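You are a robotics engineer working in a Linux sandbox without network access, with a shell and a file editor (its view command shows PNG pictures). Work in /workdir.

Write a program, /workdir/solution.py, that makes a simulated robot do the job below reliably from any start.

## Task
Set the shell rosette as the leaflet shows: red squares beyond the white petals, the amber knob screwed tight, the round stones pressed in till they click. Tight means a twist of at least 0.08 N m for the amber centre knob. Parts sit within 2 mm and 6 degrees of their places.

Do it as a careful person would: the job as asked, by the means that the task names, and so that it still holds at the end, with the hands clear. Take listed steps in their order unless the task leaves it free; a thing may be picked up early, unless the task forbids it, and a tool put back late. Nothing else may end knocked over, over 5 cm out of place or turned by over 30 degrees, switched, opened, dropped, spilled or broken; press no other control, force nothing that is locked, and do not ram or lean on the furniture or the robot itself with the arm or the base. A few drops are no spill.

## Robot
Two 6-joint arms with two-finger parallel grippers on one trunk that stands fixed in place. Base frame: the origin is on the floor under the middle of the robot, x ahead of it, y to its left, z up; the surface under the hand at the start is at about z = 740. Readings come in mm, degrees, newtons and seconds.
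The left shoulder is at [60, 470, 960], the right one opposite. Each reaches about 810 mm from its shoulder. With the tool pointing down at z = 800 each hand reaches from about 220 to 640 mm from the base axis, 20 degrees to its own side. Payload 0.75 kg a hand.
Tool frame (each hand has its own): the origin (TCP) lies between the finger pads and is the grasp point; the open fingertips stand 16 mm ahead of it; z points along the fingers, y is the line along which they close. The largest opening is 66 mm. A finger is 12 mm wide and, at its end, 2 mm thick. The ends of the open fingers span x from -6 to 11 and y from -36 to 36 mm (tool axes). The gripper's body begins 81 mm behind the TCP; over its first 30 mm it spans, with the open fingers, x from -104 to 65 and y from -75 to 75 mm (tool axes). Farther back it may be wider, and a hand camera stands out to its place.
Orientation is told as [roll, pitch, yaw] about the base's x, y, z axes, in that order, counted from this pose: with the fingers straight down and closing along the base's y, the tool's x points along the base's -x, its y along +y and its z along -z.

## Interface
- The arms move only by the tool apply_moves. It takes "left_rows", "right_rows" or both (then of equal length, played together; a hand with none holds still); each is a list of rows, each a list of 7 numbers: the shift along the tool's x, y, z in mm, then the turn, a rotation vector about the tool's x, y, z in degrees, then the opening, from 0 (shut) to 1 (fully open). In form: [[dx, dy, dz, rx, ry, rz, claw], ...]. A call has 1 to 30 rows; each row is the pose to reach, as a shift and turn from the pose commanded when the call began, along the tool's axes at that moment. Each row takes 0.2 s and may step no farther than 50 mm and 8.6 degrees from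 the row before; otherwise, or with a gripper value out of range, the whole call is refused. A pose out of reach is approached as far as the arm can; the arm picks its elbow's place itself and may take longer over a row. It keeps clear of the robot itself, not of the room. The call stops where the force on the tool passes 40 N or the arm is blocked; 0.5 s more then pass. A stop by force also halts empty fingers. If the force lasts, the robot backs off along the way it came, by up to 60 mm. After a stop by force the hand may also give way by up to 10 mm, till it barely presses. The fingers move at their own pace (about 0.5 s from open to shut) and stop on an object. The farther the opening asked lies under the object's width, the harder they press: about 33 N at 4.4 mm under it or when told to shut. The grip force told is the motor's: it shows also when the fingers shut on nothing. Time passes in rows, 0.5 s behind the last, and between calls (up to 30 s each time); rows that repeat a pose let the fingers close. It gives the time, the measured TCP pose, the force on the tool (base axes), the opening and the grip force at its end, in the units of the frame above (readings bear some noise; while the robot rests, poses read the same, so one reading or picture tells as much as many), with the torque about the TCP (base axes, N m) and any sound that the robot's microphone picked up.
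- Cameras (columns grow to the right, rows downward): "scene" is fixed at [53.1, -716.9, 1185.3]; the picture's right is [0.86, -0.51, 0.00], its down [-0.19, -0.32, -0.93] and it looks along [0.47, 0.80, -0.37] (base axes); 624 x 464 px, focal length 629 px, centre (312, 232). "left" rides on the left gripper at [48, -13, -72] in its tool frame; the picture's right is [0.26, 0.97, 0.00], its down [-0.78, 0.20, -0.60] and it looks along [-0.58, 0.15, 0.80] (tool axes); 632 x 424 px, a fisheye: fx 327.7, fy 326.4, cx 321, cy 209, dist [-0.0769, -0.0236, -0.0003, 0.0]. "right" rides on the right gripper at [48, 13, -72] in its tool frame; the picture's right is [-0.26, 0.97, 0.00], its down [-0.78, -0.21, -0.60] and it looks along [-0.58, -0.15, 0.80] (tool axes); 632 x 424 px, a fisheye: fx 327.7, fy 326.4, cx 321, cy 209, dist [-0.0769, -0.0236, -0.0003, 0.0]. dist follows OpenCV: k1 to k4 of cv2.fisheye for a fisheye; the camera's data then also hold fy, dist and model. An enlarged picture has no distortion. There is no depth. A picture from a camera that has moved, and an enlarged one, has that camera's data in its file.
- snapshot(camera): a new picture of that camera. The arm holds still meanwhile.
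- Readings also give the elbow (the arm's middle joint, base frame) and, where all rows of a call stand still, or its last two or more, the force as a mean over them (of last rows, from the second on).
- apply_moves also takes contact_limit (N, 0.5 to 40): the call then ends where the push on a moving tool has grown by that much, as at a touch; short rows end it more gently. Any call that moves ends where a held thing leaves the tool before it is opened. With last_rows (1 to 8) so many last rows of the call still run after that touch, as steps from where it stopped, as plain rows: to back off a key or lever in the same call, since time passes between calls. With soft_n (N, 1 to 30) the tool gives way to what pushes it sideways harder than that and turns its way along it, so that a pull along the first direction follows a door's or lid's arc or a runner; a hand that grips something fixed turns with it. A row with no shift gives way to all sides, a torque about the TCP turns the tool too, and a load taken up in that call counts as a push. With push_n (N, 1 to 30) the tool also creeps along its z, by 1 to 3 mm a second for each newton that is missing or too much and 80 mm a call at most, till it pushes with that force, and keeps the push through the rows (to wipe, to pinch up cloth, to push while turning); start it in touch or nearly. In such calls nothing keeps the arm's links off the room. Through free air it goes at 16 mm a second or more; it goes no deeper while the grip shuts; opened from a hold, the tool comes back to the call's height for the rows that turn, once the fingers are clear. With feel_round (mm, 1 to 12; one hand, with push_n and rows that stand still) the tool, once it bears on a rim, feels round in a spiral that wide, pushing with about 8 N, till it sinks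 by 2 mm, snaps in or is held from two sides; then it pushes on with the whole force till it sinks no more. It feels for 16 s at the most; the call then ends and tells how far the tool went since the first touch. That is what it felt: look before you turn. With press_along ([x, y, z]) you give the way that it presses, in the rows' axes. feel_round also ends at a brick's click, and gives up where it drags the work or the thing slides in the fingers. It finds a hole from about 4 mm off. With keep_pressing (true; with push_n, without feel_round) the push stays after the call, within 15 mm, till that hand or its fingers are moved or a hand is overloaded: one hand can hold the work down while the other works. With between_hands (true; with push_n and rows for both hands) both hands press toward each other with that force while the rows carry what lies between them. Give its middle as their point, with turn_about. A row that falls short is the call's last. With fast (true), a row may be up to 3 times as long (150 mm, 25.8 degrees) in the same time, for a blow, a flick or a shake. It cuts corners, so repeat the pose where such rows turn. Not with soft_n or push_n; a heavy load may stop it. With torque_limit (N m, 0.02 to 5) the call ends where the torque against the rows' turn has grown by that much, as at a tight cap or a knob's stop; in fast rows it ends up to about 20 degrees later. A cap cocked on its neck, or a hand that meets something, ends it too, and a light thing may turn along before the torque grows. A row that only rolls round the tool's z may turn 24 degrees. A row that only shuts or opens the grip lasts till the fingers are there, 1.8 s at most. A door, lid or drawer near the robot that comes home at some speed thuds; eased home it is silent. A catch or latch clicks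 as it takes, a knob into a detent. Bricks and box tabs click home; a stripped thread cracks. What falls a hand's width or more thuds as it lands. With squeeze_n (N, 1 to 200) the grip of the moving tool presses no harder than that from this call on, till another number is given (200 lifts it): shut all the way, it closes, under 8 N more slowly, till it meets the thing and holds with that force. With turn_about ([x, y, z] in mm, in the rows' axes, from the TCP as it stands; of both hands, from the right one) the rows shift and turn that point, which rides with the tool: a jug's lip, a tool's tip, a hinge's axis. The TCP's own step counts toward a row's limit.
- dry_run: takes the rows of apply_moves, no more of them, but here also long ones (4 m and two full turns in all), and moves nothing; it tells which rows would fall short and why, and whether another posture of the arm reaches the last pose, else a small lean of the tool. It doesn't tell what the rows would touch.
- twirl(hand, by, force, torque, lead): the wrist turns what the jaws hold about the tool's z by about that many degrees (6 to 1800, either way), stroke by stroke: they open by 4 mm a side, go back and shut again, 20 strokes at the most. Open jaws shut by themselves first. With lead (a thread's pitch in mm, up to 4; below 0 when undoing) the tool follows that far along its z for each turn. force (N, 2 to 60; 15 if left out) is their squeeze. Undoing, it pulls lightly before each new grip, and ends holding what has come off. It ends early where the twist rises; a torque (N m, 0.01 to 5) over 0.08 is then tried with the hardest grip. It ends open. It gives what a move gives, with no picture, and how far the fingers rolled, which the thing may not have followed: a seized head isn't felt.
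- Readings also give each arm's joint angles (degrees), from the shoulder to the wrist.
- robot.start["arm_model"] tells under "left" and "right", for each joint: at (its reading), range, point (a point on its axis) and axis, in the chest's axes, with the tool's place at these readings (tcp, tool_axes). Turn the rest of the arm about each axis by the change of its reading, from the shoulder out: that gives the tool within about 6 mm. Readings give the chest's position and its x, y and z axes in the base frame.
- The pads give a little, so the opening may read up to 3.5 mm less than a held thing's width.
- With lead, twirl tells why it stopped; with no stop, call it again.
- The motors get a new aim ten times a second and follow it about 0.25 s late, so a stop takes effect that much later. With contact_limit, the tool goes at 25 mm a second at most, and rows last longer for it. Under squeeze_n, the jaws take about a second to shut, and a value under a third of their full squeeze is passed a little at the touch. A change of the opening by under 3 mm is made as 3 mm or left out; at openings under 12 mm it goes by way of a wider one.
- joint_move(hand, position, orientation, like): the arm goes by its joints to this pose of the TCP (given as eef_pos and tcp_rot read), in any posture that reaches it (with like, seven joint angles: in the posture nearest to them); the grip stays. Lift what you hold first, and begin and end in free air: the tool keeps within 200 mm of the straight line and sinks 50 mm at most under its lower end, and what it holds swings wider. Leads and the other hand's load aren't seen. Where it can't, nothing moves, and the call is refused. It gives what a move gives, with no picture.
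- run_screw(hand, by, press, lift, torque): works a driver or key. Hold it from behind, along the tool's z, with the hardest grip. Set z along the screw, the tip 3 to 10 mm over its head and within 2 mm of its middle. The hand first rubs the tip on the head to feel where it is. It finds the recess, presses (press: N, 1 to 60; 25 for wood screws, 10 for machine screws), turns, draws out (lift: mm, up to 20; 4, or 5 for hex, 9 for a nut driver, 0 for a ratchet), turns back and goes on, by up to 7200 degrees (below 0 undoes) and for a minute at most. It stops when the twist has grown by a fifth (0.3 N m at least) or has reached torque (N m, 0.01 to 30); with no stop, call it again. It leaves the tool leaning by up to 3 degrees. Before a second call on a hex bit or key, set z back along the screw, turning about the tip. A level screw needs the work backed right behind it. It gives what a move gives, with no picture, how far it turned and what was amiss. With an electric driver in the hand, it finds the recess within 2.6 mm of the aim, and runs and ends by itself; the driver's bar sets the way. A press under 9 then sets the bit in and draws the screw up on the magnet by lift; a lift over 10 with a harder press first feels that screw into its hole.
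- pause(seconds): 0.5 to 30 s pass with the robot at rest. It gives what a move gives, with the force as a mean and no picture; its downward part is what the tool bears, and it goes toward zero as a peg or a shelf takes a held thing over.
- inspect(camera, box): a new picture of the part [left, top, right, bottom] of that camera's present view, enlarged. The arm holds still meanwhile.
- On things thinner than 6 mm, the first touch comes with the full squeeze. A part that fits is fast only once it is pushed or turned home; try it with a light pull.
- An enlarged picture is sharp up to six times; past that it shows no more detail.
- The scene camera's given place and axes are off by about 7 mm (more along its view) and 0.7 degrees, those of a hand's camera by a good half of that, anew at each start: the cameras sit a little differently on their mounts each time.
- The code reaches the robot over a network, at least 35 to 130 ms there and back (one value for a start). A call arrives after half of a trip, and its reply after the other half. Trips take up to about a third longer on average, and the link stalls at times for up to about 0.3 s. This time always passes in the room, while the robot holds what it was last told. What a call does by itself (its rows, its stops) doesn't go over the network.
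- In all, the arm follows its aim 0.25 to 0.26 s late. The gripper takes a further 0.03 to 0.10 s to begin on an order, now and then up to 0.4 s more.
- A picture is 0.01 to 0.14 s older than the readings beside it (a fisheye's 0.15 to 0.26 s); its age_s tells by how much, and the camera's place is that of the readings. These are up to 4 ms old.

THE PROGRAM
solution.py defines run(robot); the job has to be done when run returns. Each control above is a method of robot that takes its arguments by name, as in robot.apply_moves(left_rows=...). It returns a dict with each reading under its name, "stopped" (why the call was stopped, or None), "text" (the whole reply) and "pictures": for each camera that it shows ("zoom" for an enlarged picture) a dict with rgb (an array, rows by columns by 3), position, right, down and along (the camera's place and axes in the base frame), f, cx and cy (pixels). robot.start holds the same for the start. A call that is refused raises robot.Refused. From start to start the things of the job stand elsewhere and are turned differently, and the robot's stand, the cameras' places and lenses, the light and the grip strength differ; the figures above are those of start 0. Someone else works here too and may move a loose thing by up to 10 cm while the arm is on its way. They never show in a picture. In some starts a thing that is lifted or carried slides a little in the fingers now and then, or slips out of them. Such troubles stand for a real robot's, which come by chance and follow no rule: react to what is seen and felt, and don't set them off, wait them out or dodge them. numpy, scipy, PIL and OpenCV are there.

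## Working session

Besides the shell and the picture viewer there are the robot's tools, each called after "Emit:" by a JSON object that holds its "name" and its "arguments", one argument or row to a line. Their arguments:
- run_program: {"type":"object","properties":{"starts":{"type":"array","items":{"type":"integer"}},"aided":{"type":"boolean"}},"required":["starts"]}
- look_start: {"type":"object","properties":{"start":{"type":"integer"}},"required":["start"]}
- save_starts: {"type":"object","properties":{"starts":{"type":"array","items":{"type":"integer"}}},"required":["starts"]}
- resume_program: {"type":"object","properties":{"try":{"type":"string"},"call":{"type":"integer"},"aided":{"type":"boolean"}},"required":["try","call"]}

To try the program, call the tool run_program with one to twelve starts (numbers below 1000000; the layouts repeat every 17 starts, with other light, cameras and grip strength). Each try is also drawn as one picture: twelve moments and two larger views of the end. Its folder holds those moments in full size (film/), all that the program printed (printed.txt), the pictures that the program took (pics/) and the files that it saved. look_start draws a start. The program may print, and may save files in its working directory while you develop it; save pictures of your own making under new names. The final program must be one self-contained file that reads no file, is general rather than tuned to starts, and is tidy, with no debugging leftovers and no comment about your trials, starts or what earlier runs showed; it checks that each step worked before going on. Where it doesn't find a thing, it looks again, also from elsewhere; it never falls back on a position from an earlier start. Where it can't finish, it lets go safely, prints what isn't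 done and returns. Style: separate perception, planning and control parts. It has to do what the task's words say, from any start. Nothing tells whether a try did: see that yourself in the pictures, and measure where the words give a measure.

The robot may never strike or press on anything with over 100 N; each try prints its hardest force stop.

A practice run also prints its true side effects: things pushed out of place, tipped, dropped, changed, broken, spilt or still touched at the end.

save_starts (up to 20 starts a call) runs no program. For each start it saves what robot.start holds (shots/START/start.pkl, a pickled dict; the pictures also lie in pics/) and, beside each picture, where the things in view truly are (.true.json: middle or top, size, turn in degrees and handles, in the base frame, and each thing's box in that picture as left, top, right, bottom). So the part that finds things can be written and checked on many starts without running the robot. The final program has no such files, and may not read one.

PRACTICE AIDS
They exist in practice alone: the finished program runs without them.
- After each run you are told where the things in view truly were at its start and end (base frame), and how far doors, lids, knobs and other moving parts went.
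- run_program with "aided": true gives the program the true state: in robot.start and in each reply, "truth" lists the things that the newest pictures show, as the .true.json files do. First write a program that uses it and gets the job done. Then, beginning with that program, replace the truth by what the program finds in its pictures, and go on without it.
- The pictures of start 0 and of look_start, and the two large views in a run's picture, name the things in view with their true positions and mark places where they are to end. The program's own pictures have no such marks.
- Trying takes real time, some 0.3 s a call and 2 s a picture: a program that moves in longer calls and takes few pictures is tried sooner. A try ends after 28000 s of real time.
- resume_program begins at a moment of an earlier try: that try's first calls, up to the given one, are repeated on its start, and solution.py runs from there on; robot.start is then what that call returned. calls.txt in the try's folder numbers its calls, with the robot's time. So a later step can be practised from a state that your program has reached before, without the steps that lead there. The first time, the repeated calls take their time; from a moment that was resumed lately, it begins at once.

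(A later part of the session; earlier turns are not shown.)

```bash
cd /workdir; cat src/e_planning.py
```

```text
from d_parts import *
# ======================================================================================
# Planning: the bench, free room, routes and viewpoints
# ======================================================================================


class Part:
    """A part on the bench: roughly placed at first, with a full pose once it is measured."""

    def __init__(self, colour, place):
        self.colour, self.shape = colour, SHAPES[colour]
        self.place, self.pose, self.seat = np.array(place), None, None
        self.held, self.fast, self.tries = False, False, 0

    def lies_at(self, pose):
        self.pose, self.place = pose, put(pose, self.shape.middle)


class Bench:
    """All that is known about the things on the table."""

    STAND_FRONT, STAND_TOP = 165.0, 845.0

    def __init__(self):
        self.plaque = frame(place=[520, 30, RIM_Z])
        self.mat, self.mat_half = frame(place=[480, 30, MAT_Z]), np.array([200.0, 400.0])
        self.leaflet, self.leaflet_half = frame(place=[630, 30, TABLE_Z]), 500.0
        self.charted, self.home = False, None
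        self.parts, self.phantoms, self.lost = [], [], {}

    def lose(self, part):
        """Strikes a part off the list, and notes where to begin looking for it."""
        self.parts.remove(part)
        self.lost[part.colour] = part.place

    def move_plaque(self, pose):
        self.plaque = pose
        for part in self.parts:
            if part.seat is not None:
                part.lies_at(pose @ part.seat)

    def loose(self, *colours):
        """The known parts that aren't set yet, of the given colours or of any."""
        return [part for part in self.parts if part.seat is None and part.colour in (colours or SHAPES)]

    def free_seats(self, colour):
        taken = [part.seat[:3, 3] for part in self.parts if part.seat is not None]
        return [seat for seat in seats(colour) if all(norm(seat[:3, 3] - place) > 5 for place in taken)]

    def levels(self, place):
        """The heights that a part near this place may rest on."""
        edge = self.off_mat(place)
        return [MAT_Z] * int(edge < 20) + [TABLE_Z] * int(edge > -20) + [RIM_Z - RIM_HEIGHT] * int(self.off_plaque(place) < 10)

    def off_mat(self, points):
        return (np.abs(put(inv(self.mat), points)[..., :2]) - self.mat_half).max(-1)

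    def off_plaque(self, points):
        return norm(points[..., :2] - self.plaque[:2, 3]) - PLAQUE_RADIUS

    def off_leaflet(self, points):
        local, slope = put(inv(self.leaflet), points), np.radians(LEAFLET_SLOPE)
        front = local[..., 2] * np.cos(slope) - local[..., 0] * np.sin(slope)
        return np.maximum(front, np.maximum(np.abs(local[..., 1]) - self.leaflet_half, local[..., 2] - LEAFLET_HEIGHT))

    def off_ground(self, points):
        """Distance of points from the table, the mat and the plaque."""
        z = points[..., 2]
        return np.minimum(z - TABLE_Z, np.minimum(np.maximum(z - MAT_Z, self.off_mat(points)),
                                                  np.maximum(z - RIM_Z, self.off_plaque(points))))

    def off_furniture(self, points):
        stand = np.maximum(points[..., 0] - self.STAND_FRONT, points[..., 2] - self.STAND_TOP)
        return np.minimum(stand, self.off_leaflet(points))

    def off_parts(self, points, but=None):
        """Distance of points from the parts; those well above them all count as far."""
        distance = np.full(points.shape[:-1], 999.0)
        low = points[..., 2] < RIM_Z + 70
        near, least = points[low], distance[low]
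        for part in self.parts:
            if part is not but and not part.held:
                rough = norm(near - part.place) - part.shape.radius
                close = rough < 10
                if part.pose is not None and close.any():
                    rough[close] = part.shape.distance(put(inv(part.pose), near[close]))
                least = np.minimum(least, rough)
        distance[low] = least
        return distance

    def room(self, tools, points, but=None, margins=0):
        """For each tool pose, how far the given points of the hand stay from everything."""
        placed = points @ np.swapaxes(tools[..., :3, :3], -1, -2) + tools[..., None, :3, 3]
        around = np.minimum(self.off_ground(placed), self.off_furniture(placed) - 8)
        return (np.minimum(around, self.off_parts(placed, but)) - margins).min(-1)


def tool_axes(yaw, tilt=0, lean=0):
    return about(2, yaw) @ DOWN @ about(1, tilt) @ about(0, lean)


def strain(arm, joints):
    """What a posture costs: it is endless out of reach, and grows near the limits."""
    slack = arm.kinematics.slack(joints)
    cost = 2 * np.exp(-slack / 4) + (joints[..., 3] / 70) ** 2 + (joints[..., 5] / 200) ** 2
    return np.where(slack > 0, cost + 2 * np.exp((12 - joints[..., 4]) / 8), np.inf)


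def route(bench, arm, goal, points, margin):
    """Joint places from where the arm is to the goal, raised wherever the hand needs more room."""
    start = arm.joints()
    count = int(np.clip(np.abs((goal - start) * [3, 3, 2, 1, 1, 0.6]).max() / 5, 2, 40)) + 1
    level = arm.pose_at(np.linspace(start, goal, count))
    room = bench.room(level, points)
    lifts = np.zeros(count)
    need = min(margin, max(room[0], room[-1]) + 0.5 * np.ptp(level[:, :3, 3], axis=0).max())
    for _ in range(30):
        tight = room < need - 0.5
        if not tight.any():
            break
        lifts[tight] += 6
        room[tight] = bench.room(shifted(level[tight], lifts[tight, None] * EZ), points)
    lifts = ndimage.maximum_filter1d(lifts, 3)
    path = arm.joints_for(shifted(level, lifts[:, None] * EZ))
    return list(path[int(lifts[0] == 0):]) + [goal] * int(lifts[-1] > 0)


def viewpoints(bench, arm, target, distances, margin, least_steep):
    """Postures that put a target above the fingertips in the picture: joints, sight lines, costs."""
    yaw, tilt, lean, distance = grid(np.arange(-180, 180, 20), np.arange(-45, 31, 15), [-25, 0, 25], distances)
    axes, sight = tool_axes(yaw, tilt, lean), arm.eye[:3, :3] @ about(0, 16)[:, 2]
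    tools = frame(axes, target - (axes @ (arm.eye[:3, 3] + distance[:, None] * sight)[..., None])[..., 0])
    joints, lines = arm.joints_for(tools), axes @ sight
    costs = strain(arm, joints)
    good = (costs < 3) & (-lines[:, 2] > least_steep)
    good[good] = bench.room(tools[good], hand_points(FULL_GAP)) > margin
    travel = norm((joints - arm.joints()) * [1, 1, 1, 1, 1, 0.7])
    return joints[good], lines[good], (0.3 * costs + travel / 150)[good]


# ======================================================================================
# Planning: grasps, and chains of them that bring a part to a seat
# ======================================================================================


SPARE, KNOB_ASIDE, MAT_HOLD, STATION_REACH = 10.0, 1.0, 90.0, 578.0


class Grasps:
    """The ways to hold one kind of part: tool poses in its frame, widths and costs.

    Seating grasps come from above and keep the fingertips over the rims. The others go all round
    the part; they serve to carry it about and to turn it over. For a part that lies askew, given
    its pose, there are rough grasps instead.
    """

    def __init__(self, shape, askew=None):
        if askew is None:
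            rows = [(0, pitch, True) for pitch in ([0] if shape is KNOB else range(-30, 31, 10))]
            rows += itertools.product([0, 77, 103] if shape is PETAL else [0], range(-180, 180, 10), [False])
            table = [self.grasp(shape, *row, flip) for row in rows for flip in (0, 180)]
        else:
            rows = itertools.product(range(0, 360, 15), range(-30, 31, 15), (4, 1, -2))
            table = [self.rough_grasp(shape, askew, *row) for row in rows]
        self.tools, self.widths, self.costs, self.seating = (np.array(values) for values in zip(*table))

    @staticmethod
    def rough_grasp(shape, pose, yaw, tilt, depth):
        """A grasp with level fingers across a part that lies askew."""
        axes = pose[:3, :3].T @ tool_axes(yaw, tilt)
        extent = (shape.corners - shape.middle) @ axes[:, 1]
        spot = shape.middle + axes[:, 1] * (extent.max() + extent.min()) / 2 - depth * pose[2, :3]
        cost = np.ptp(extent) / 3 + (tilt / 30) ** 2 - depth / 4
        return frame(axes, spot - axes @ TIP), np.ceil(np.ptp(extent)), cost, False

    @staticmethod
    def grasp(shape, turn, pitch, seating, flip):
        axes = about(2, turn) @ about(1, pitch) @ about(2, flip) @ DOWN
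        extent = shape.corners @ axes[:, 1]
        touches = np.array([shape.corners[np.abs(extent - end) < 0.01].mean(0) for end in (extent.min(), extent.max())])
        anchor, spot = TIP.copy(), np.r_[touches.mean(0)[:2], shape.waist]
        if not seating:
            spot += axes[:, 2] * (0.28 * shape.waist + np.ptp(touches @ axes[:, 2]) / 2)
        elif shape is KNOB:
            anchor[0], spot[2] = KNOB_ASIDE, RIM_HEIGHT + 3
        else:
            aside = np.clip(-7 * axes[2, 0], -2.5, 2.5) * (shape is not SQUARE)
            anchor[0] += aside
            spot[2] = RIM_HEIGHT + (5 - abs(aside)) * abs(axes[2, 0])
        cost = (pitch / 28) ** 2 if seating else 0.3 + (turn > 0)
        return frame(axes, spot - axes @ anchor), round(np.ptp(extent), 1), cost, seating


GRASPS = {shape: Grasps(shape) for shape in (PETAL, ROUND, SQUARE, KNOB)}


def grasp_costs(bench, arm, part, tools, widths, least_room=0.8, most_lean=5):
    """What it costs to have the opened fingers round a part at these tool poses; endless if it can't be."""
    lean = np.degrees(np.arcsin(np.abs(tools[..., 2, 1])))
    costs, widths = np.full(lean.shape, np.inf), np.broadcast_to(widths, lean.shape)
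    good = (lean < most_lean) & (tools[..., 2, 2] < -0.67)
    costs[good] = strain(arm, arm.joints_for(tools[good])) + (lean[good] / 14) ** 2
    for width in np.unique(widths):
        good = (costs < 6) & (widths == width)
        points = hand_points(width + SPARE)
        room = bench.room(tools[good], points, part, 0.05 * (TIP[2] - points[:, 2]))
        costs[good] += np.where(room > least_room, 0.7 * np.exp(np.minimum(least_room - room, 0) / 1.5), np.inf)
    return np.where(costs < 6, costs, np.inf)


def centring(shape, grasp):
    """How far a part is off the middle between the fingers, which push it there as they close."""
    extent = put(inv(grasp), shape.corners)[:, 1]
    return (extent.max() + extent.min()) / 2


def knob_grip(bench, arm, roll):
    """The upright tool's pose for turning the knob on its stud, with the wrist at a given angle."""
    spot = bench.plaque[:3, 3] + (11 - RIM_HEIGHT) * EZ
    joints = arm.joints_for(frame(DOWN, spot + TIP[2] * EZ))
    axes = arm.pose_at(np.r_[joints[:5], roll])[:3, :3]
    return frame(axes, spot - axes @ [KNOB_ASIDE, 0, TIP[2]])


def free_spots(bench, part, swept, count=22):
    """Well spread places on the mat where a part could be put down, off the plaque's coming way."""
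    x, y = grid(*(np.arange(28 - half, half - 27, 12) for half in bench.mat_half))
    spots = put(bench.mat, np.c_[x, y, 0 * x])
    room = np.minimum(bench.off_parts(spots + 8 * EZ, part), swept_distance(bench, swept, spots) - 8)
    room = np.minimum(room - part.shape.radius, bench.off_furniture(spots) - 70)
    chosen = []
    while len(chosen) < count and room.max() > 8:
        chosen.append(spots[np.argmax(np.where(room > 8, np.minimum(room, 40) - spots[:, 0] / 25, -np.inf))])
        room[norm(spots - chosen[-1]) < 40] = 0
    return np.array(chosen).reshape(-1, 3)


def swept_distance(bench, shift, points):
    """Distance of points from all that the plaque passes over when it is shifted."""
    away = (points - bench.plaque[:3, 3])[..., :2]
    share = np.clip((away * shift[..., :2]).sum(-1) / (norm(shift) ** 2 + 1e-9), 0, 1)
    return norm(away - share[..., None] * shift[..., :2]) - PLAQUE_RADIUS


def eased(shape, rest, grasp):
    """The tool's pose for putting a part down in one of its ways of resting, and what that costs.

    Where the hand would have to lie too low, the part is let go a little tipped and falls the rest.
    """
    tool = rest @ grasp
    tilt = np.degrees(np.arctan2(tool[2, 0], -tool[2, 2]))
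    tipping = np.clip(tilt, -41, 34) - tilt
    if abs(tipping) > (22 if rest[2, 2] > 0.9 else 16):
        return tool, np.inf
    return shape.resting(rot(tipping * tool[:3, 1]) @ rest[:3, :3]) @ grasp, abs(tipping) / 25


class Move:
    """One pick and place: the arm, the tool's pose in the part's frame, and where the part goes."""

    def __init__(self, arm, part, grasp, width):
        self.arm, self.part, self.grasp, self.width = arm, part, grasp, width
        self.seat = self.drop = None


def plan_move(bench, arms, part, free_seats, swept=np.zeros(3), roughly=False):
    """The first move of the cheapest chain that brings a part to one of some seats, or None.

    The part may be put down on the mat on its way: to turn it over, or to pass it to the other
    hand. Without seats, it is only taken to a free spot.
    """
    shape = part.shape
    grasps = Grasps(shape, part.pose) if roughly else GRASPS[shape]
    twins = shape.twins[:1] if roughly else shape.twins

    def costs(tools, spare=0, **limits):
        return np.array([grasp_costs(bench, arm, part, tools, grasps.widths + spare, **limits) for arm in arms])

    picks = costs((part.pose @ twins)[:, None] @ grasps.tools, most_lean=22) + grasps.costs
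    if not np.isfinite(picks).any():
        return None
    ends = (np.reshape(free_seats, (-1, 1, 4, 4)) @ twins).reshape(-1, 4, 4)
    seatings = costs((bench.plaque @ ends)[:, None] @ grasps.tools, -4, least_room=-2) + np.where(grasps.seating, 0, np.inf)
    finish = held = seatings.min(1, initial=np.inf)
    if (picks.min(1) + finish).min() > 4.5:
        spots = free_spots(bench, part, swept)
        rests = shape.resting(part.pose[:3, :3])[None] if roughly else shape.rests
        yaws = np.arange(0, 360, 30)
        places = frame(about(2, yaws), spots[:, None, None])[..., None, :, :]
        easings = [[eased(shape, rest, grasp) for grasp in grasps.tools] for rest in rests]
        drop_tools, tippings = (np.array([[entry[k] for entry in row] for row in easings])[:, None] for k in (0, 1))
        drop_tools = places @ drop_tools
        drops = costs(drop_tools) + tippings + norm(spots - part.place)[:, None, None, None] / 400
        if len(ends):
            repicks = np.where(tippings > 0, np.inf, drops) + grasps.costs + 3
            for _ in range(4):
                lying = (repicks + held[:, None, None, None]).min((0, -1))
                for shift in range(0, len(yaws), max(1, len(yaws) // shape.folds)):
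                    lying[:, :2] = np.minimum(lying[:, :2], np.roll(lying[:, :2], shift, -1))
                totals = drops + lying[..., None]
                held = np.minimum(finish, totals.min((1, 2, 3), initial=np.inf))
        else:
            totals, held = drops, drops.min((1, 2, 3), initial=np.inf)
    chains = picks + held[:, None]
    hand, twin, way = np.unravel_index(chains.argmin(), chains.shape)
    if not np.isfinite(chains.min()):
        return None
    move = Move(arms[hand], part, twins[twin] @ grasps.tools[way], grasps.widths[way])
    if finish[hand, way] <= held[hand, way]:
        move.seat = ends[seatings[hand, :, way].argmin()] @ inv(twins[twin])
    else:
        options = totals[hand, ..., way]
        move.drop = drop_tools[..., way, :, :][np.unravel_index(options.argmin(), options.shape)]
    return move


def plan_station(bench, arms, parts):
    """The shift of the plaque that brings it into one arm's easy reach for the given parts."""
    x, y = grid(np.arange(-200, 101, 8), np.arange(-280, 281, 8))
    shifts = np.c_[x, y, 0 * x]
    places, length = bench.plaque[:3, 3] + shifts, norm(shifts)
    costs = np.where(length > 0, 1.2 + length / 120, 0)
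    for part in bench.parts:
        if part.seat is None:
            costs += 1.3 * (swept_distance(bench, shifts, part.place) < part.shape.radius + 4) * (length > 0)
    costs[(bench.off_mat(places) > -MAT_HOLD) & (length > 0)] = np.inf
    costs[(bench.off_leaflet(places) < PLAQUE_RADIUS + 25) & (length > 0)] = np.inf
    options = []
    for arm in arms:
        passed = sum(norm((part.place - arm.kinematics.shoulder)[:2]) > 650 for part in parts)
        reach = norm((places - arm.kinematics.shoulder)[:, :2]) + 6 * (length > 0)
        options.append(costs + 1.3 * passed + np.maximum(reach - STATION_REACH, 0))
    return shifts[np.min(options, 0).argmin()]


def plan_drag(bench, arms, shift, knob):
    """The arm and the tool's pose for dragging the plaque by its knob, or else by its stud; or None."""
    heights, width = ([10, 13, 15], 28) if knob else ([2.5], 6)
    yaw, tilt, height = grid(np.arange(0, 360, 7.5), np.arange(-40, 41, 5), heights)
    axes = tool_axes(yaw, tilt)
    anchors = TIP + np.clip(-7 * axes[:, 2, :1], -2.5, 2.5) * EX
    tools = frame(axes, bench.plaque[:3, 3] + (height[:, None] - RIM_HEIGHT) * EZ - (axes @ anchors[..., None])[..., 0])
    costs, start = np.array([(tilt / 30) ** 2 + height / 10] * len(arms)), bench.plaque
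    for share in (0, 0.5, 1):
        bench.move_plaque(shifted(start, share * shift))
        costs += [grasp_costs(bench, arm, knob, shifted(tools, share * shift), width - 3 * bool(knob),
                              0.5 if knob else -4.2) / 2 for arm in arms]
    bench.move_plaque(start)
    hand, best = np.unravel_index(costs.argmin(), costs.shape)
    return Move(arms[hand], knob, inv(start) @ tools[best], width) if np.isfinite(costs.min()) else None


def plan_press(bench, arms, part):
    """The arm and the tool's pose for pressing on a set part's top with the shut fingertips, or None."""
    yaw, tilt = grid(np.arange(0, 360, 15), np.arange(-35, 36, 2.5))
    axes = tool_axes(yaw, tilt)
    anchors = TIP + np.clip(-12 * axes[:, 2, :1], -4, 4) * EX
    tools = frame(axes, put(part.pose, part.shape.height * EZ) - (axes @ anchors[..., None])[..., 0])
    blocked = np.where(bench.room(tools, hand_points(0), part) > 2, 0, np.inf)
    costs = []
    for arm in arms:
        joints = arm.joints_for(tools)
        costs.append(strain(arm, joints) + (tilt / 14) ** 2 + norm(joints - arm.joints()) / 150 + blocked)
    hand, best = np.unravel_index(np.argmin(costs), np.shape(costs))
    return Move(arms[hand], part, inv(part.pose) @ tools[best], 0) if np.isfinite(np.min(costs)) else None


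def plan_drop(bench, move):
    """The tool's pose for putting a held part down on a free spot, as level as it is now; or None."""
    arm, part = move.arm, move.part
    spots = free_spots(bench, part, np.zeros(3))
    lying = part.shape.resting((arm.pose() @ inv(move.grasp))[:3, :3])
    tools = frame(about(2, np.arange(0, 360, 15)), spots[:, None]) @ lying @ move.grasp
    costs = grasp_costs(bench, arm, part, tools, move.width, -3, 30) + norm(tools[..., :3, 3] - arm.pose()[:3, 3]) / 200
    return tools[np.unravel_index(costs.argmin(), costs.shape)] if np.isfinite(costs).any() else None
```

```bash
cd /workdir; cat src/f_control.py
```

```text
from e_planning import *
# ======================================================================================
# Control: one arm with its hand and camera
# ======================================================================================


class Setback(Exception):
    """A step didn't work out; the bench has to be looked at again."""


class GiveUp(Exception):
    """The job can't be carried on."""


class Link:
    """The robot, its newest readings, and how many clicks it has heard."""

    def __init__(self, robot):
        self.robot, self.state, self.clicks = robot, robot.start, 0

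    def call(self, name, **arguments):
        try:
            reply = getattr(self.robot, name)(**arguments)
        except self.robot.Refused as refusal:
            raise Setback(f"the robot refused a call: {refusal}") from None
        if "left_eef_pos" in reply:
            self.state = reply
        heard = str(reply.get("heard"))
        self.clicks += "snap" in heard or "click" in heard
        if reply.get("heard") or reply.get("stopped"): trace("!!", reply.get("heard"), (reply.get("stopped") or "")[:90])
        return reply


class Arm:
    """Moves to true poses: it undoes the joints' reading errors and leads them by their friction."""

    ALL, SHOULDER, WRIST = np.ones(6, bool), np.arange(6) == 1, np.arange(6) > 2
    STIFFNESS = np.array([3.3, 7.0, 6.0, 0.9, 1.0, 0.22])  # N m per degree

    def __init__(self, link, name):
        start = link.robot.start
        self.link, self.name, self.side = link, name, 1 if name == "left" else -1
        self.kinematics = Kinematics(start["arm_model"][name], np.array(start["chest position"]))
        self.lens = start["pictures"][name]
        self.mount = inv(self.reading()) @ camera_pose(self.lens)
        self.errors, self.mat, self.finger_edges = np.zeros(15), None, np.zeros((2, 0, 3))
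        self.opening, self.load, self.last_read = FULL_GAP, None, (None, None)
        self.sense, self.trim = np.ones(6), np.zeros((2, 6))
        self.lose_aim()

    def value(self, key):
        return self.link.state[f"{self.name}_{key}"]

    def gap(self):
        return self.value("finger_gap")

    def reading(self):
        roll, pitch, yaw = self.value("tcp_rot")
        return frame(about(2, yaw) @ about(1, pitch) @ about(0, roll) @ DOWN, self.value("eef_pos"))

    def read(self):
        """The joints' readings, made finer with the help of the tool's."""
        if self.last_read[0] is not self.link.state:
            joints = self.kinematics.joints(self.reading())
            told = np.delete(self.value("joint angles"), 2) * np.where([1, 0, 0, 1, 0, 1], -self.side, 1)
            slopes = self.kinematics.slopes(joints)
            self.last_read = self.link.state, joints + np.linalg.solve(slopes.T @ slopes + np.eye(6), told - joints)
        return self.last_read[1]

    @property
    def eye(self):
        return nudged(self.mount, self.errors[6:12])

    def joints(self):
        return self.read() + self.errors[:6]

    def pose_at(self, joints):
        return shifted(self.kinematics.pose(joints), self.errors[12:])

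    def joints_for(self, pose):
        return self.kinematics.joints(shifted(pose, -self.errors[12:]))

    def pose(self):
        return self.pose_at(self.joints())

    def points(self):
        """Points all over the hand and on what it holds, in the tool's frame."""
        if self.load is None:
            return hand_points(max(self.gap(), self.opening))
        return np.vstack([hand_points(self.gap()), put(inv(self.load.grasp), self.load.part.shape.corners[::5])])

    def lead(self, joints, sense):
        """How far the aim has to stand off for the joints to arrive here, moving in that sense."""
        reach = norm((self.kinematics.links(joints)[1] - self.kinematics.shoulder)[:2])
        rising = np.array([0.14, np.interp(reach, [300, 600], [0, -0.42]), 0.07, 0.13, 0.1, 0.12])
        falling = np.array([-0.12, np.interp(reach, [150, 600], [-0.9, -3.1]), -0.65, -0.17, -0.22, -0.08])
        rising, falling = rising + self.trim[1], falling + self.trim[0]
        return (rising + falling + sense * (rising - falling)) / 2

    def lose_aim(self):
        self.aim, self.synced = self.read() + self.lead(self.read(), 0), False

    def sync(self):
        """Tells the motors an absolute aim, so that it is known again. Only in free air."""
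        self.lose_aim()
        pose = self.kinematics.pose(self.aim)
        m = pose[:3, :3] @ DOWN
        angles = np.degrees([np.arctan2(m[2, 1], m[2, 2]), -np.arcsin(m[2, 0]), np.arctan2(m[1, 0], m[0, 0])])
        self.link.call("joint_move", hand=self.name, position=pose[:3, 3].tolist(),
                       orientation=angles.tolist(), like=self.value("joint angles"))
        self.synced = True

    def send(self, aims, **options):
        """Plays a list of joint aims, one row each; False when the robot stopped short."""
        poses = self.kinematics.pose(np.array(aims))
        while len(poses):
            steps = inv(self.kinematics.pose(self.aim)) @ poses[:30]
            rows = np.array([np.r_[step[:3, 3], rotvec(step), self.opening / FULL_GAP] for step in steps])
            rows = rows[:np.argmax(np.r_[norm(rows[:, 3:6]) > 120, True])]
            reply = self.link.call("apply_moves", **{self.name + "_rows": rows.tolist()}, **options)
            if reply["stopped"]:
                self.lose_aim()
                return False
            self.aim, poses = self.kinematics.joints(poses[len(rows) - 1]), poses[len(rows):]
        return True

    def sweep(self, aims, pace, **options):
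        """Takes the aim through some joint places, in rows of at most pace mm, and rests it at the last."""
        rows = [self.aim]
        for aim in aims:
            probe = self.kinematics.pose(np.linspace(rows[-1], aim, 9))
            moves = np.array([offset(a, b) for a, b in zip(probe, probe[1:])])
            count = np.ceil(8 * max(norm(moves[:, :3]).max() / pace, norm(moves[:, 3:]).max() / 8, 0.01))
            rows += list(np.linspace(rows[-1], aim, int(count) + 1)[1:])
        return self.send(rows[1:] + rows[-1:], **options)

    def follow(self, path, pace=40.0, moving=ALL, bias=0, **options):
        """Takes some or all of the joints through a list of true places; long moves refine their lead."""
        aims, here, run = [], self.joints(), np.zeros(6)
        for goal in path:
            change = (goal - here) * moving
            self.sense = np.where(np.abs(change) > 0.02, np.sign(change), self.sense)
            run = np.where(run * self.sense > 0, run, 0) + change
            aims.append(np.where(moving, goal - self.errors[:6] + self.lead(goal, self.sense) + bias, self.aim))
            here = goal
        done = self.sweep(aims, pace, **options)
        if done and self.synced:
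            self.trim[(self.sense > 0) * 1, range(6)] += 0.3 * np.clip(here - self.joints(), -0.4, 0.4) * (np.abs(run) > 1.2)
            self.trim = np.clip(self.trim, -0.8, 0.8)
        return done

    def glide(self, goal, pace=8.0):
        """Goes to a pose along a straight line."""
        start = self.pose()
        change = offset(start, goal)
        count = int(np.ceil(max(norm(change[:3]) / 12, norm(change[3:]) / 6, 0.01)))
        return self.follow([self.joints_for(nudged(start, change * k / count)) for k in range(1, count + 1)], pace)

    def miss(self, goal):
        """Where the fingertips are, counted from where a pose would have them."""
        return put(self.pose(), TIP) - put(goal, TIP)

    def posture_near(self, goal):
        """Joints that bring the fingertips to a goal close by, with the coarse waist and elbow at rest."""
        joints, fine, tip = self.joints(), self.SHOULDER | self.WRIST, frame(place=TIP)
        weights = np.repeat([1, 0.3], 3)
        for _ in range(2):
            slopes = weights[:, None] * self.kinematics.slopes(joints, TIP)[:, fine]
            joints[fine] += np.linalg.lstsq(slopes, weights * offset(self.pose_at(joints) @ tip, goal @ tip))[0]
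        return joints

    def settle(self, goal, tolerance, leeway, rise=0.0, tries=6):
        """Lines the fingertips up so that the shoulder alone would take them to a goal, rise mm below."""
        bias = np.zeros(6)
        for attempt in range(tries + 1):
            miss, arc = self.miss(goal), self.kinematics.slopes(self.joints(), TIP)[:3, 1]
            astray = abs(miss[2] - rise) > leeway
            if not astray and norm(miss - arc * miss[2] / arc[2]) < tolerance:
                trace("settled", attempt, miss - arc * miss[2] / arc[2], miss[2] - rise)
                return True
            joints = self.posture_near(goal) + self.SHOULDER * rise / arc[2]
            moving = self.WRIST | self.SHOULDER * astray
            if attempt == tries or not self.follow([joints], 8, moving, bias):
                trace("unsettled", miss - arc * miss[2] / arc[2], miss[2] - rise)
                return False
            bias += 0.6 * moving * np.clip(joints - self.joints(), -0.3, 0.3)

    def lower(self, depth):
        """Lowers the fingertips with the shoulder alone, till they touch or are that much deeper."""
        joints = self.joints()
        return self.follow([joints - self.SHOULDER * depth / self.kinematics.slopes(joints, TIP)[2, 1]], 4, self.SHOULDER)

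    def push(self, force):
        """Bears on what the fingertips touch with about this force, in newtons along the base's axes."""
        torques = np.degrees(self.kinematics.slopes(self.read(), TIP)[:3].T @ force) / 1000
        sense = np.clip(3 * torques / self.STIFFNESS, -1, 1)
        return self.sweep([self.read() + self.lead(self.read(), sense) + torques / self.STIFFNESS], 5)

    def roll(self, angle, **options):
        """Turns the wrist alone to an angle."""
        return self.sweep([np.r_[self.aim[:5], angle - self.errors[5]]], 40, **options)

    def grip(self, opening):
        self.opening = min(opening, FULL_GAP)
        return self.send([self.aim] * 4)

    def lens_pixels(self, points):
        """Places of base frame points in the hand camera's fisheye picture."""
        local = put(inv(self.pose() @ self.eye), points)
        radius = norm(local[..., :2]) + 1e-9
        angle = np.minimum(np.arctan2(radius, local[..., 2]), 1.3)
        bent = angle * np.polyval(np.r_[self.lens["dist"][::-1], 1], angle ** 2)
        scale = np.array([self.lens["f"], self.lens["fy"]])
        return [self.lens["cx"], self.lens["cy"]] + scale * local[..., :2] * (bent / radius)[..., None]

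    def look(self, points=None, margin=10):
        """An enlarged picture that holds the given points, or the camera's widest plain view."""
        height, width = self.lens["rgb"].shape[:2]
        low, high = np.array([width - height, 0]) / 2, np.array([width + height, 2 * height]) / 2
        if points is not None:
            pixels = self.lens_pixels(points)
            side = np.clip(np.ptp(pixels, axis=0).max() + 2 * margin, 100, height)
            low = np.clip((pixels.min(0) + pixels.max(0) - side) / 2, [70, 0], [width - 70 - side, height - side])
            high = low + side
        box = [int(round(v)) for v in (*low, *high)]
        return View(self.link.call("inspect", camera=self.name, box=box)["pictures"]["zoom"], self)
```

```bash
cd /workdir; cat src/g_scout.py
```

```text
from f_control import *
# ======================================================================================
# Looking about: moves made for the sake of a picture
# ======================================================================================


class Scout:
    """Carries the hand cameras about and keeps the picture of the bench up to date."""

    def __init__(self, arms, bench):
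        self.arms, self.bench = arms, bench
        self.active = None

    def travel(self, arm, joints, margin):
        """Takes an arm to a posture, after the other one has made room; False if it was stopped."""
        if self.active not in (arm, None):
            self.park(self.active)
        self.active = arm
        for pace in (40, 20):
            if not arm.synced and self.bench.room(arm.pose(), arm.points()) > 10:
                arm.sync()
            if arm.follow(route(self.bench, arm, joints, arm.points(), margin), pace if arm.load is None else 20):
                return True
            if arm.load is not None:
                break
            arm.glide(shifted(arm.pose(), 25 * EZ))
        return False

    def park(self, arm):
        self.active = arm
        home = frame(tool_axes(-10 * arm.side), [290, 480 * arm.side, 930])
        self.travel(arm, arm.joints_for(home), 50)
        self.active = None

    def nearest_arm(self, place):
        return min(self.arms, key=lambda arm: norm(place - arm.kinematics.shoulder) - 60 * (arm is self.active))

    def face(self, arm, target, distances, margin, wish=lambda joints, lines: 6 * lines[:, 2], least_steep=0.5):
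        """Goes to the best viewpoint on a target; wish(joints, lines) adds to their costs."""
        joints, lines, costs = viewpoints(self.bench, arm, target, distances, margin, least_steep)
        if not len(joints):
            return False
        if arm.load is None:
            arm.opening = FULL_GAP
        return self.travel(arm, joints[np.argmin(costs + wish(joints, lines))], min(margin, 60))

    def trace_rims(self, view, guess, extra=()):
        """The plaque's pose in a camera's frame, near a guess, or None. Extra parts may hide some rims."""
        bodies = [put(part.seat, part.shape.corners) for part in self.bench.parts if part.seat is not None]
        covers = [put(guess, np.c_[body[:, :2], np.maximum(body[:, 2], 0)]) for body in bodies]
        local = trace_plaque(view, guess, covers + [put(inv(view.pose), body) for body in extra])
        upright = local is not None and angle_between((view.pose @ local)[:3, 2], EZ) < (4 if self.bench.charted else 12)
        return local if upright else None

    def sight_plaque(self, arm, sure, extra=()):
        """A picture of the plaque from where the arm is, and its pose in that camera (or None)."""
        guess = self.bench.plaque
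        if sure:
            view = arm.look(put(guess, RIM), 20)
            local = self.trace_rims(view, inv(view.pose) @ guess, extra)
            if local is not None:
                return view, local
        view = arm.look()
        scales = (1,) if sure or self.bench.charted else (0.9, 0.95, 1, 1.05, 1.1)
        for reach in (40, 140):
            local = search_plaque(view, inv(view.pose) @ guess, reach, range(-30, 30, 3), scales)
            if local is not None:
                rough = view.pose @ local
                close = arm.look(put(rough, RIM), 25)
                local = search_plaque(close, inv(close.pose) @ rough, 15, (-2, 0, 2), (0.97, 1, 1.03))
                local = None if local is None else self.trace_rims(close, local, extra)
                if local is not None:
                    return close, local
        return view, None

    def calibrate_arms(self):
        """Looks at the plaque from many sides with each arm, and fits the arms' errors to that."""
        sightings, views, bench = [], [], self.bench
        for arm in self.arms:
            arm.sync()
            self.park(arm)
        for arm in self.arms:
            visited, own = [], []

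            def wish(joints, lines):
                novelty = np.min([norm((joints - q) * [3, 2, 2, 1.5, 1.5, 0.6]) for q in visited or [999]], 0)
                return -novelty / 15 if own else 8 * lines[:, 2] - np.minimum(novelty, 80) / 15

            while len(own) < 10 and len(visited) < 20:
                distances, margin = ([170, 220], 50) if own else ([280], 90)
                self.face(arm, bench.plaque[:3, 3], distances, margin, wish, 0.65)
                visited.append(arm.joints())
                view, local = self.sight_plaque(arm, len(own) >= 2)
                if local is not None:
                    own.append(view)
                    sightings.append((arm, view.read, local))
                    calibrate(self.arms, sightings)
                    view.refresh()
                    bench.plaque = flat_pose(view.pose @ local, RIM_Z)
            if len(own) < 5:
                raise GiveUp(f"the {arm.name} hand's camera doesn't find the plaque")
            for view in own:
                view.refresh()
            arm.mat = mat_colour(own, bench.plaque)
            edges = []
            self.face(arm, bench.plaque[:3, 3] + [-90, 140 * arm.side, -25], [170], 40, lambda _, lines: lines[:, 2])
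            for gap in (12, 40, FULL_GAP):
                arm.grip(gap)
                edges.append(finger_edges(arm.look(put(arm.pose(), [[0, y * (gap / 2 + 8), 5] for y in (-1, 1)]))))
            arm.finger_edges = [np.vstack(values) for values in zip(*edges)]
            misfit = calibrate(self.arms, sightings)
            trace("calibrated", arm.name, len(own), len(visited), misfit, arm.errors)
            for x, y in (-170, 50), (-130, 240), (40, 280):
                if self.face(arm, np.r_[bench.plaque[:2, 3] + [x, y * arm.side], MAT_Z], [270], 70):
                    views.append(arm.look())
            views += own
        for view in views:
            view.refresh()
        bench.plaque = flat_pose(own[-1].pose @ sightings[-1][2], RIM_Z)
        return views

    def survey(self):
        """Calibrates the arms, and finds the plaque, the mat, the leaflet and the parts."""
        views, bench = self.calibrate_arms(), self.bench
        places, tints = chart(views)
        bench.mat, bench.mat_half = find_mat(places, tints, bench.plaque)
        bench.leaflet, bench.leaflet_half = find_leaflet(places, tints, bench.mat, bench.mat_half)
        bench.home, bench.charted = bench.plaque[:3, 3].copy(), True
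        self.take_stock([view for view in views if view.focal < 300], False)

    def take_stock(self, views, on_plaque=True):
        """Adds the parts that these pictures show and that aren't known yet."""
        bench, groups = self.bench, []
        spots = [spot for view in views for spot in spot_parts(view, bench.plaque)]
        for colour, place, worth in sorted(spots, key=lambda spot: -spot[2]):
            known = [part for part in bench.parts + bench.phantoms if part.colour == colour]
            if (bench.off_leaflet(place) < 0 or bench.off_mat(place) > 160 or not on_plaque and bench.off_plaque(place) < 0
                    or any(norm(part.place - place) < 20 for part in known)):
                continue
            group = next((g for g in groups if g[0].colour == colour and norm(g[0].place - place) < 22), None)
            if group is None:
                groups.append([Part(colour, place), worth])
            else:
                group[1] += worth
        for part, _ in sorted(groups, key=lambda group: -group[1]):
            if len(bench.loose(part.colour)) < len(bench.free_seats(part.colour)):
                bench.parts.append(part)
                trace("stock", part.colour, part.place, _)

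    def search(self, colour):
        """Looks all over the bench for a missing part, first where it was lost."""
        bench = self.bench
        lost = bench.lost.get(colour, bench.plaque[:3, 3])
        x, y = grid([-150, 0, 130], [-320, -160, 0, 160, 320])
        spots = sorted(put(bench.mat, np.c_[x, y, 0 * x]), key=lambda spot: norm(spot - lost))
        for spot in [lost, *spots]:
            arm = self.nearest_arm(spot)
            if self.face(arm, spot, [230, 270], 60):
                self.take_stock([arm.look()])
            if bench.loose(colour):
                return
        bench.phantoms = []
        raise Setback(f"a {colour} {SHAPES[colour].name} is nowhere to be seen")

    def check_plaque(self, view, extra=()):
        """The plaque's pose as one picture has it; the bench is brought up to date."""
        guess = inv(view.pose) @ self.bench.plaque
        local = self.trace_rims(view, guess, extra)
        if local is None:
            guess = search_plaque(view, guess, 16, range(-12, 13, 3), (1,))
            local = None if guess is None else self.trace_rims(view, guess, extra)
        if local is None:
            raise Setback("the plaque isn't where it was seen")
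        trace("plaque", offset(self.bench.plaque, view.pose @ local))
        self.bench.move_plaque(flat_pose(view.pose @ local, RIM_Z))
        return view.pose @ local

    def find_plaque(self, arm):
        """Looks for the plaque from above, wherever it may have got to; gives the picture and its pose there."""
        bench, used = self.bench, []

        def wish(joints, lines):
            return 5 * lines[:, 2] - np.minimum(np.min([norm(joints - q) for q in used or [999]], 0), 60) / 15

        for distance in (190, 240, 280, 280):
            self.face(arm, bench.plaque[:3, 3], [distance], distance / 4, wish)
            used.append(arm.joints())
            view, local = self.sight_plaque(arm, len(used) == 1)
            if local is not None:
                seen = max(view.pose @ local @ frame(about(2, np.array([0, 60, -60, 120, -120, 180]))),
                           key=lambda pose: sum(shows_colour(view, part.colour, pose @ part.seat)
                                                for part in bench.parts if part.seat is not None))
                pose = flat_pose(seen, RIM_Z)
                trace("found plaque", offset(bench.plaque, pose))
                if norm((pose - bench.plaque)[:3, 3]) > 15:
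                    bench.home += (pose - bench.plaque)[:3, 3]
                bench.move_plaque(pose)
                return view, seen
        raise Setback("the plaque is nowhere to be seen")

    def measure(self, part):
        """Finds out from close by how a loose part lies; False if that doesn't come clear."""
        bench, arm = self.bench, self.nearest_arm(part.place)
        part.pose, views, used = None, [], []

        def wish(joints, lines):
            slant = np.abs(angle_between(lines, -EZ) - 38) / 6
            novelty = np.min([angle_between(lines, line) for line in used] or [90], 0)
            before = np.array([part.place - share * lines for share in (25, 45, 70)])
            clear = np.minimum(bench.off_ground(before), bench.off_parts(before, part)).min(0)
            return slant - np.minimum(novelty, 60) / 12 + 3 * (clear < 8) + part.tries * np.sin(part.tries * joints[:, 5])

        for _ in range(4):
            if not self.face(arm, part.place, [135, 170], 14, wish):
                break
            views.insert(0, arm.look(part.place + CUBE * (part.shape.radius + 4), 4))
            used.append(unit(part.place - views[0].pose[:3, 3]))
            patch = colour_patch(views[0], part.colour, part.place, 35)
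            if patch is None:
                trace("measure: no patch")
                if len(views) == 1 and len(used) > 1:
                    bench.lose(part)
                    raise Setback(f"a {part.colour} {part.shape.name} isn't where it was seen")
                views = []
                continue
            pose, share, lead = locate_part(views[:3], part.colour, part.place, bench.levels(part.place))
            trace("measure", part.colour, len(views), share, lead, *(() if pose is None else (pose[:3, 3], pose[2, :3], part.shape.lean(pose))))
            if share < 0.45:
                part.place = views[0].on_level(patch.mean(0), part.place[2])
                views = views[:int(share > 0.3)]
                continue
            part.place = put(pose, part.shape.middle)
            if len(views) > 2 or lead > 0.12 and (len(views) > 1 or part.shape.lean(pose) < 4):
                part.lies_at(pose)
                return True
        return False
```

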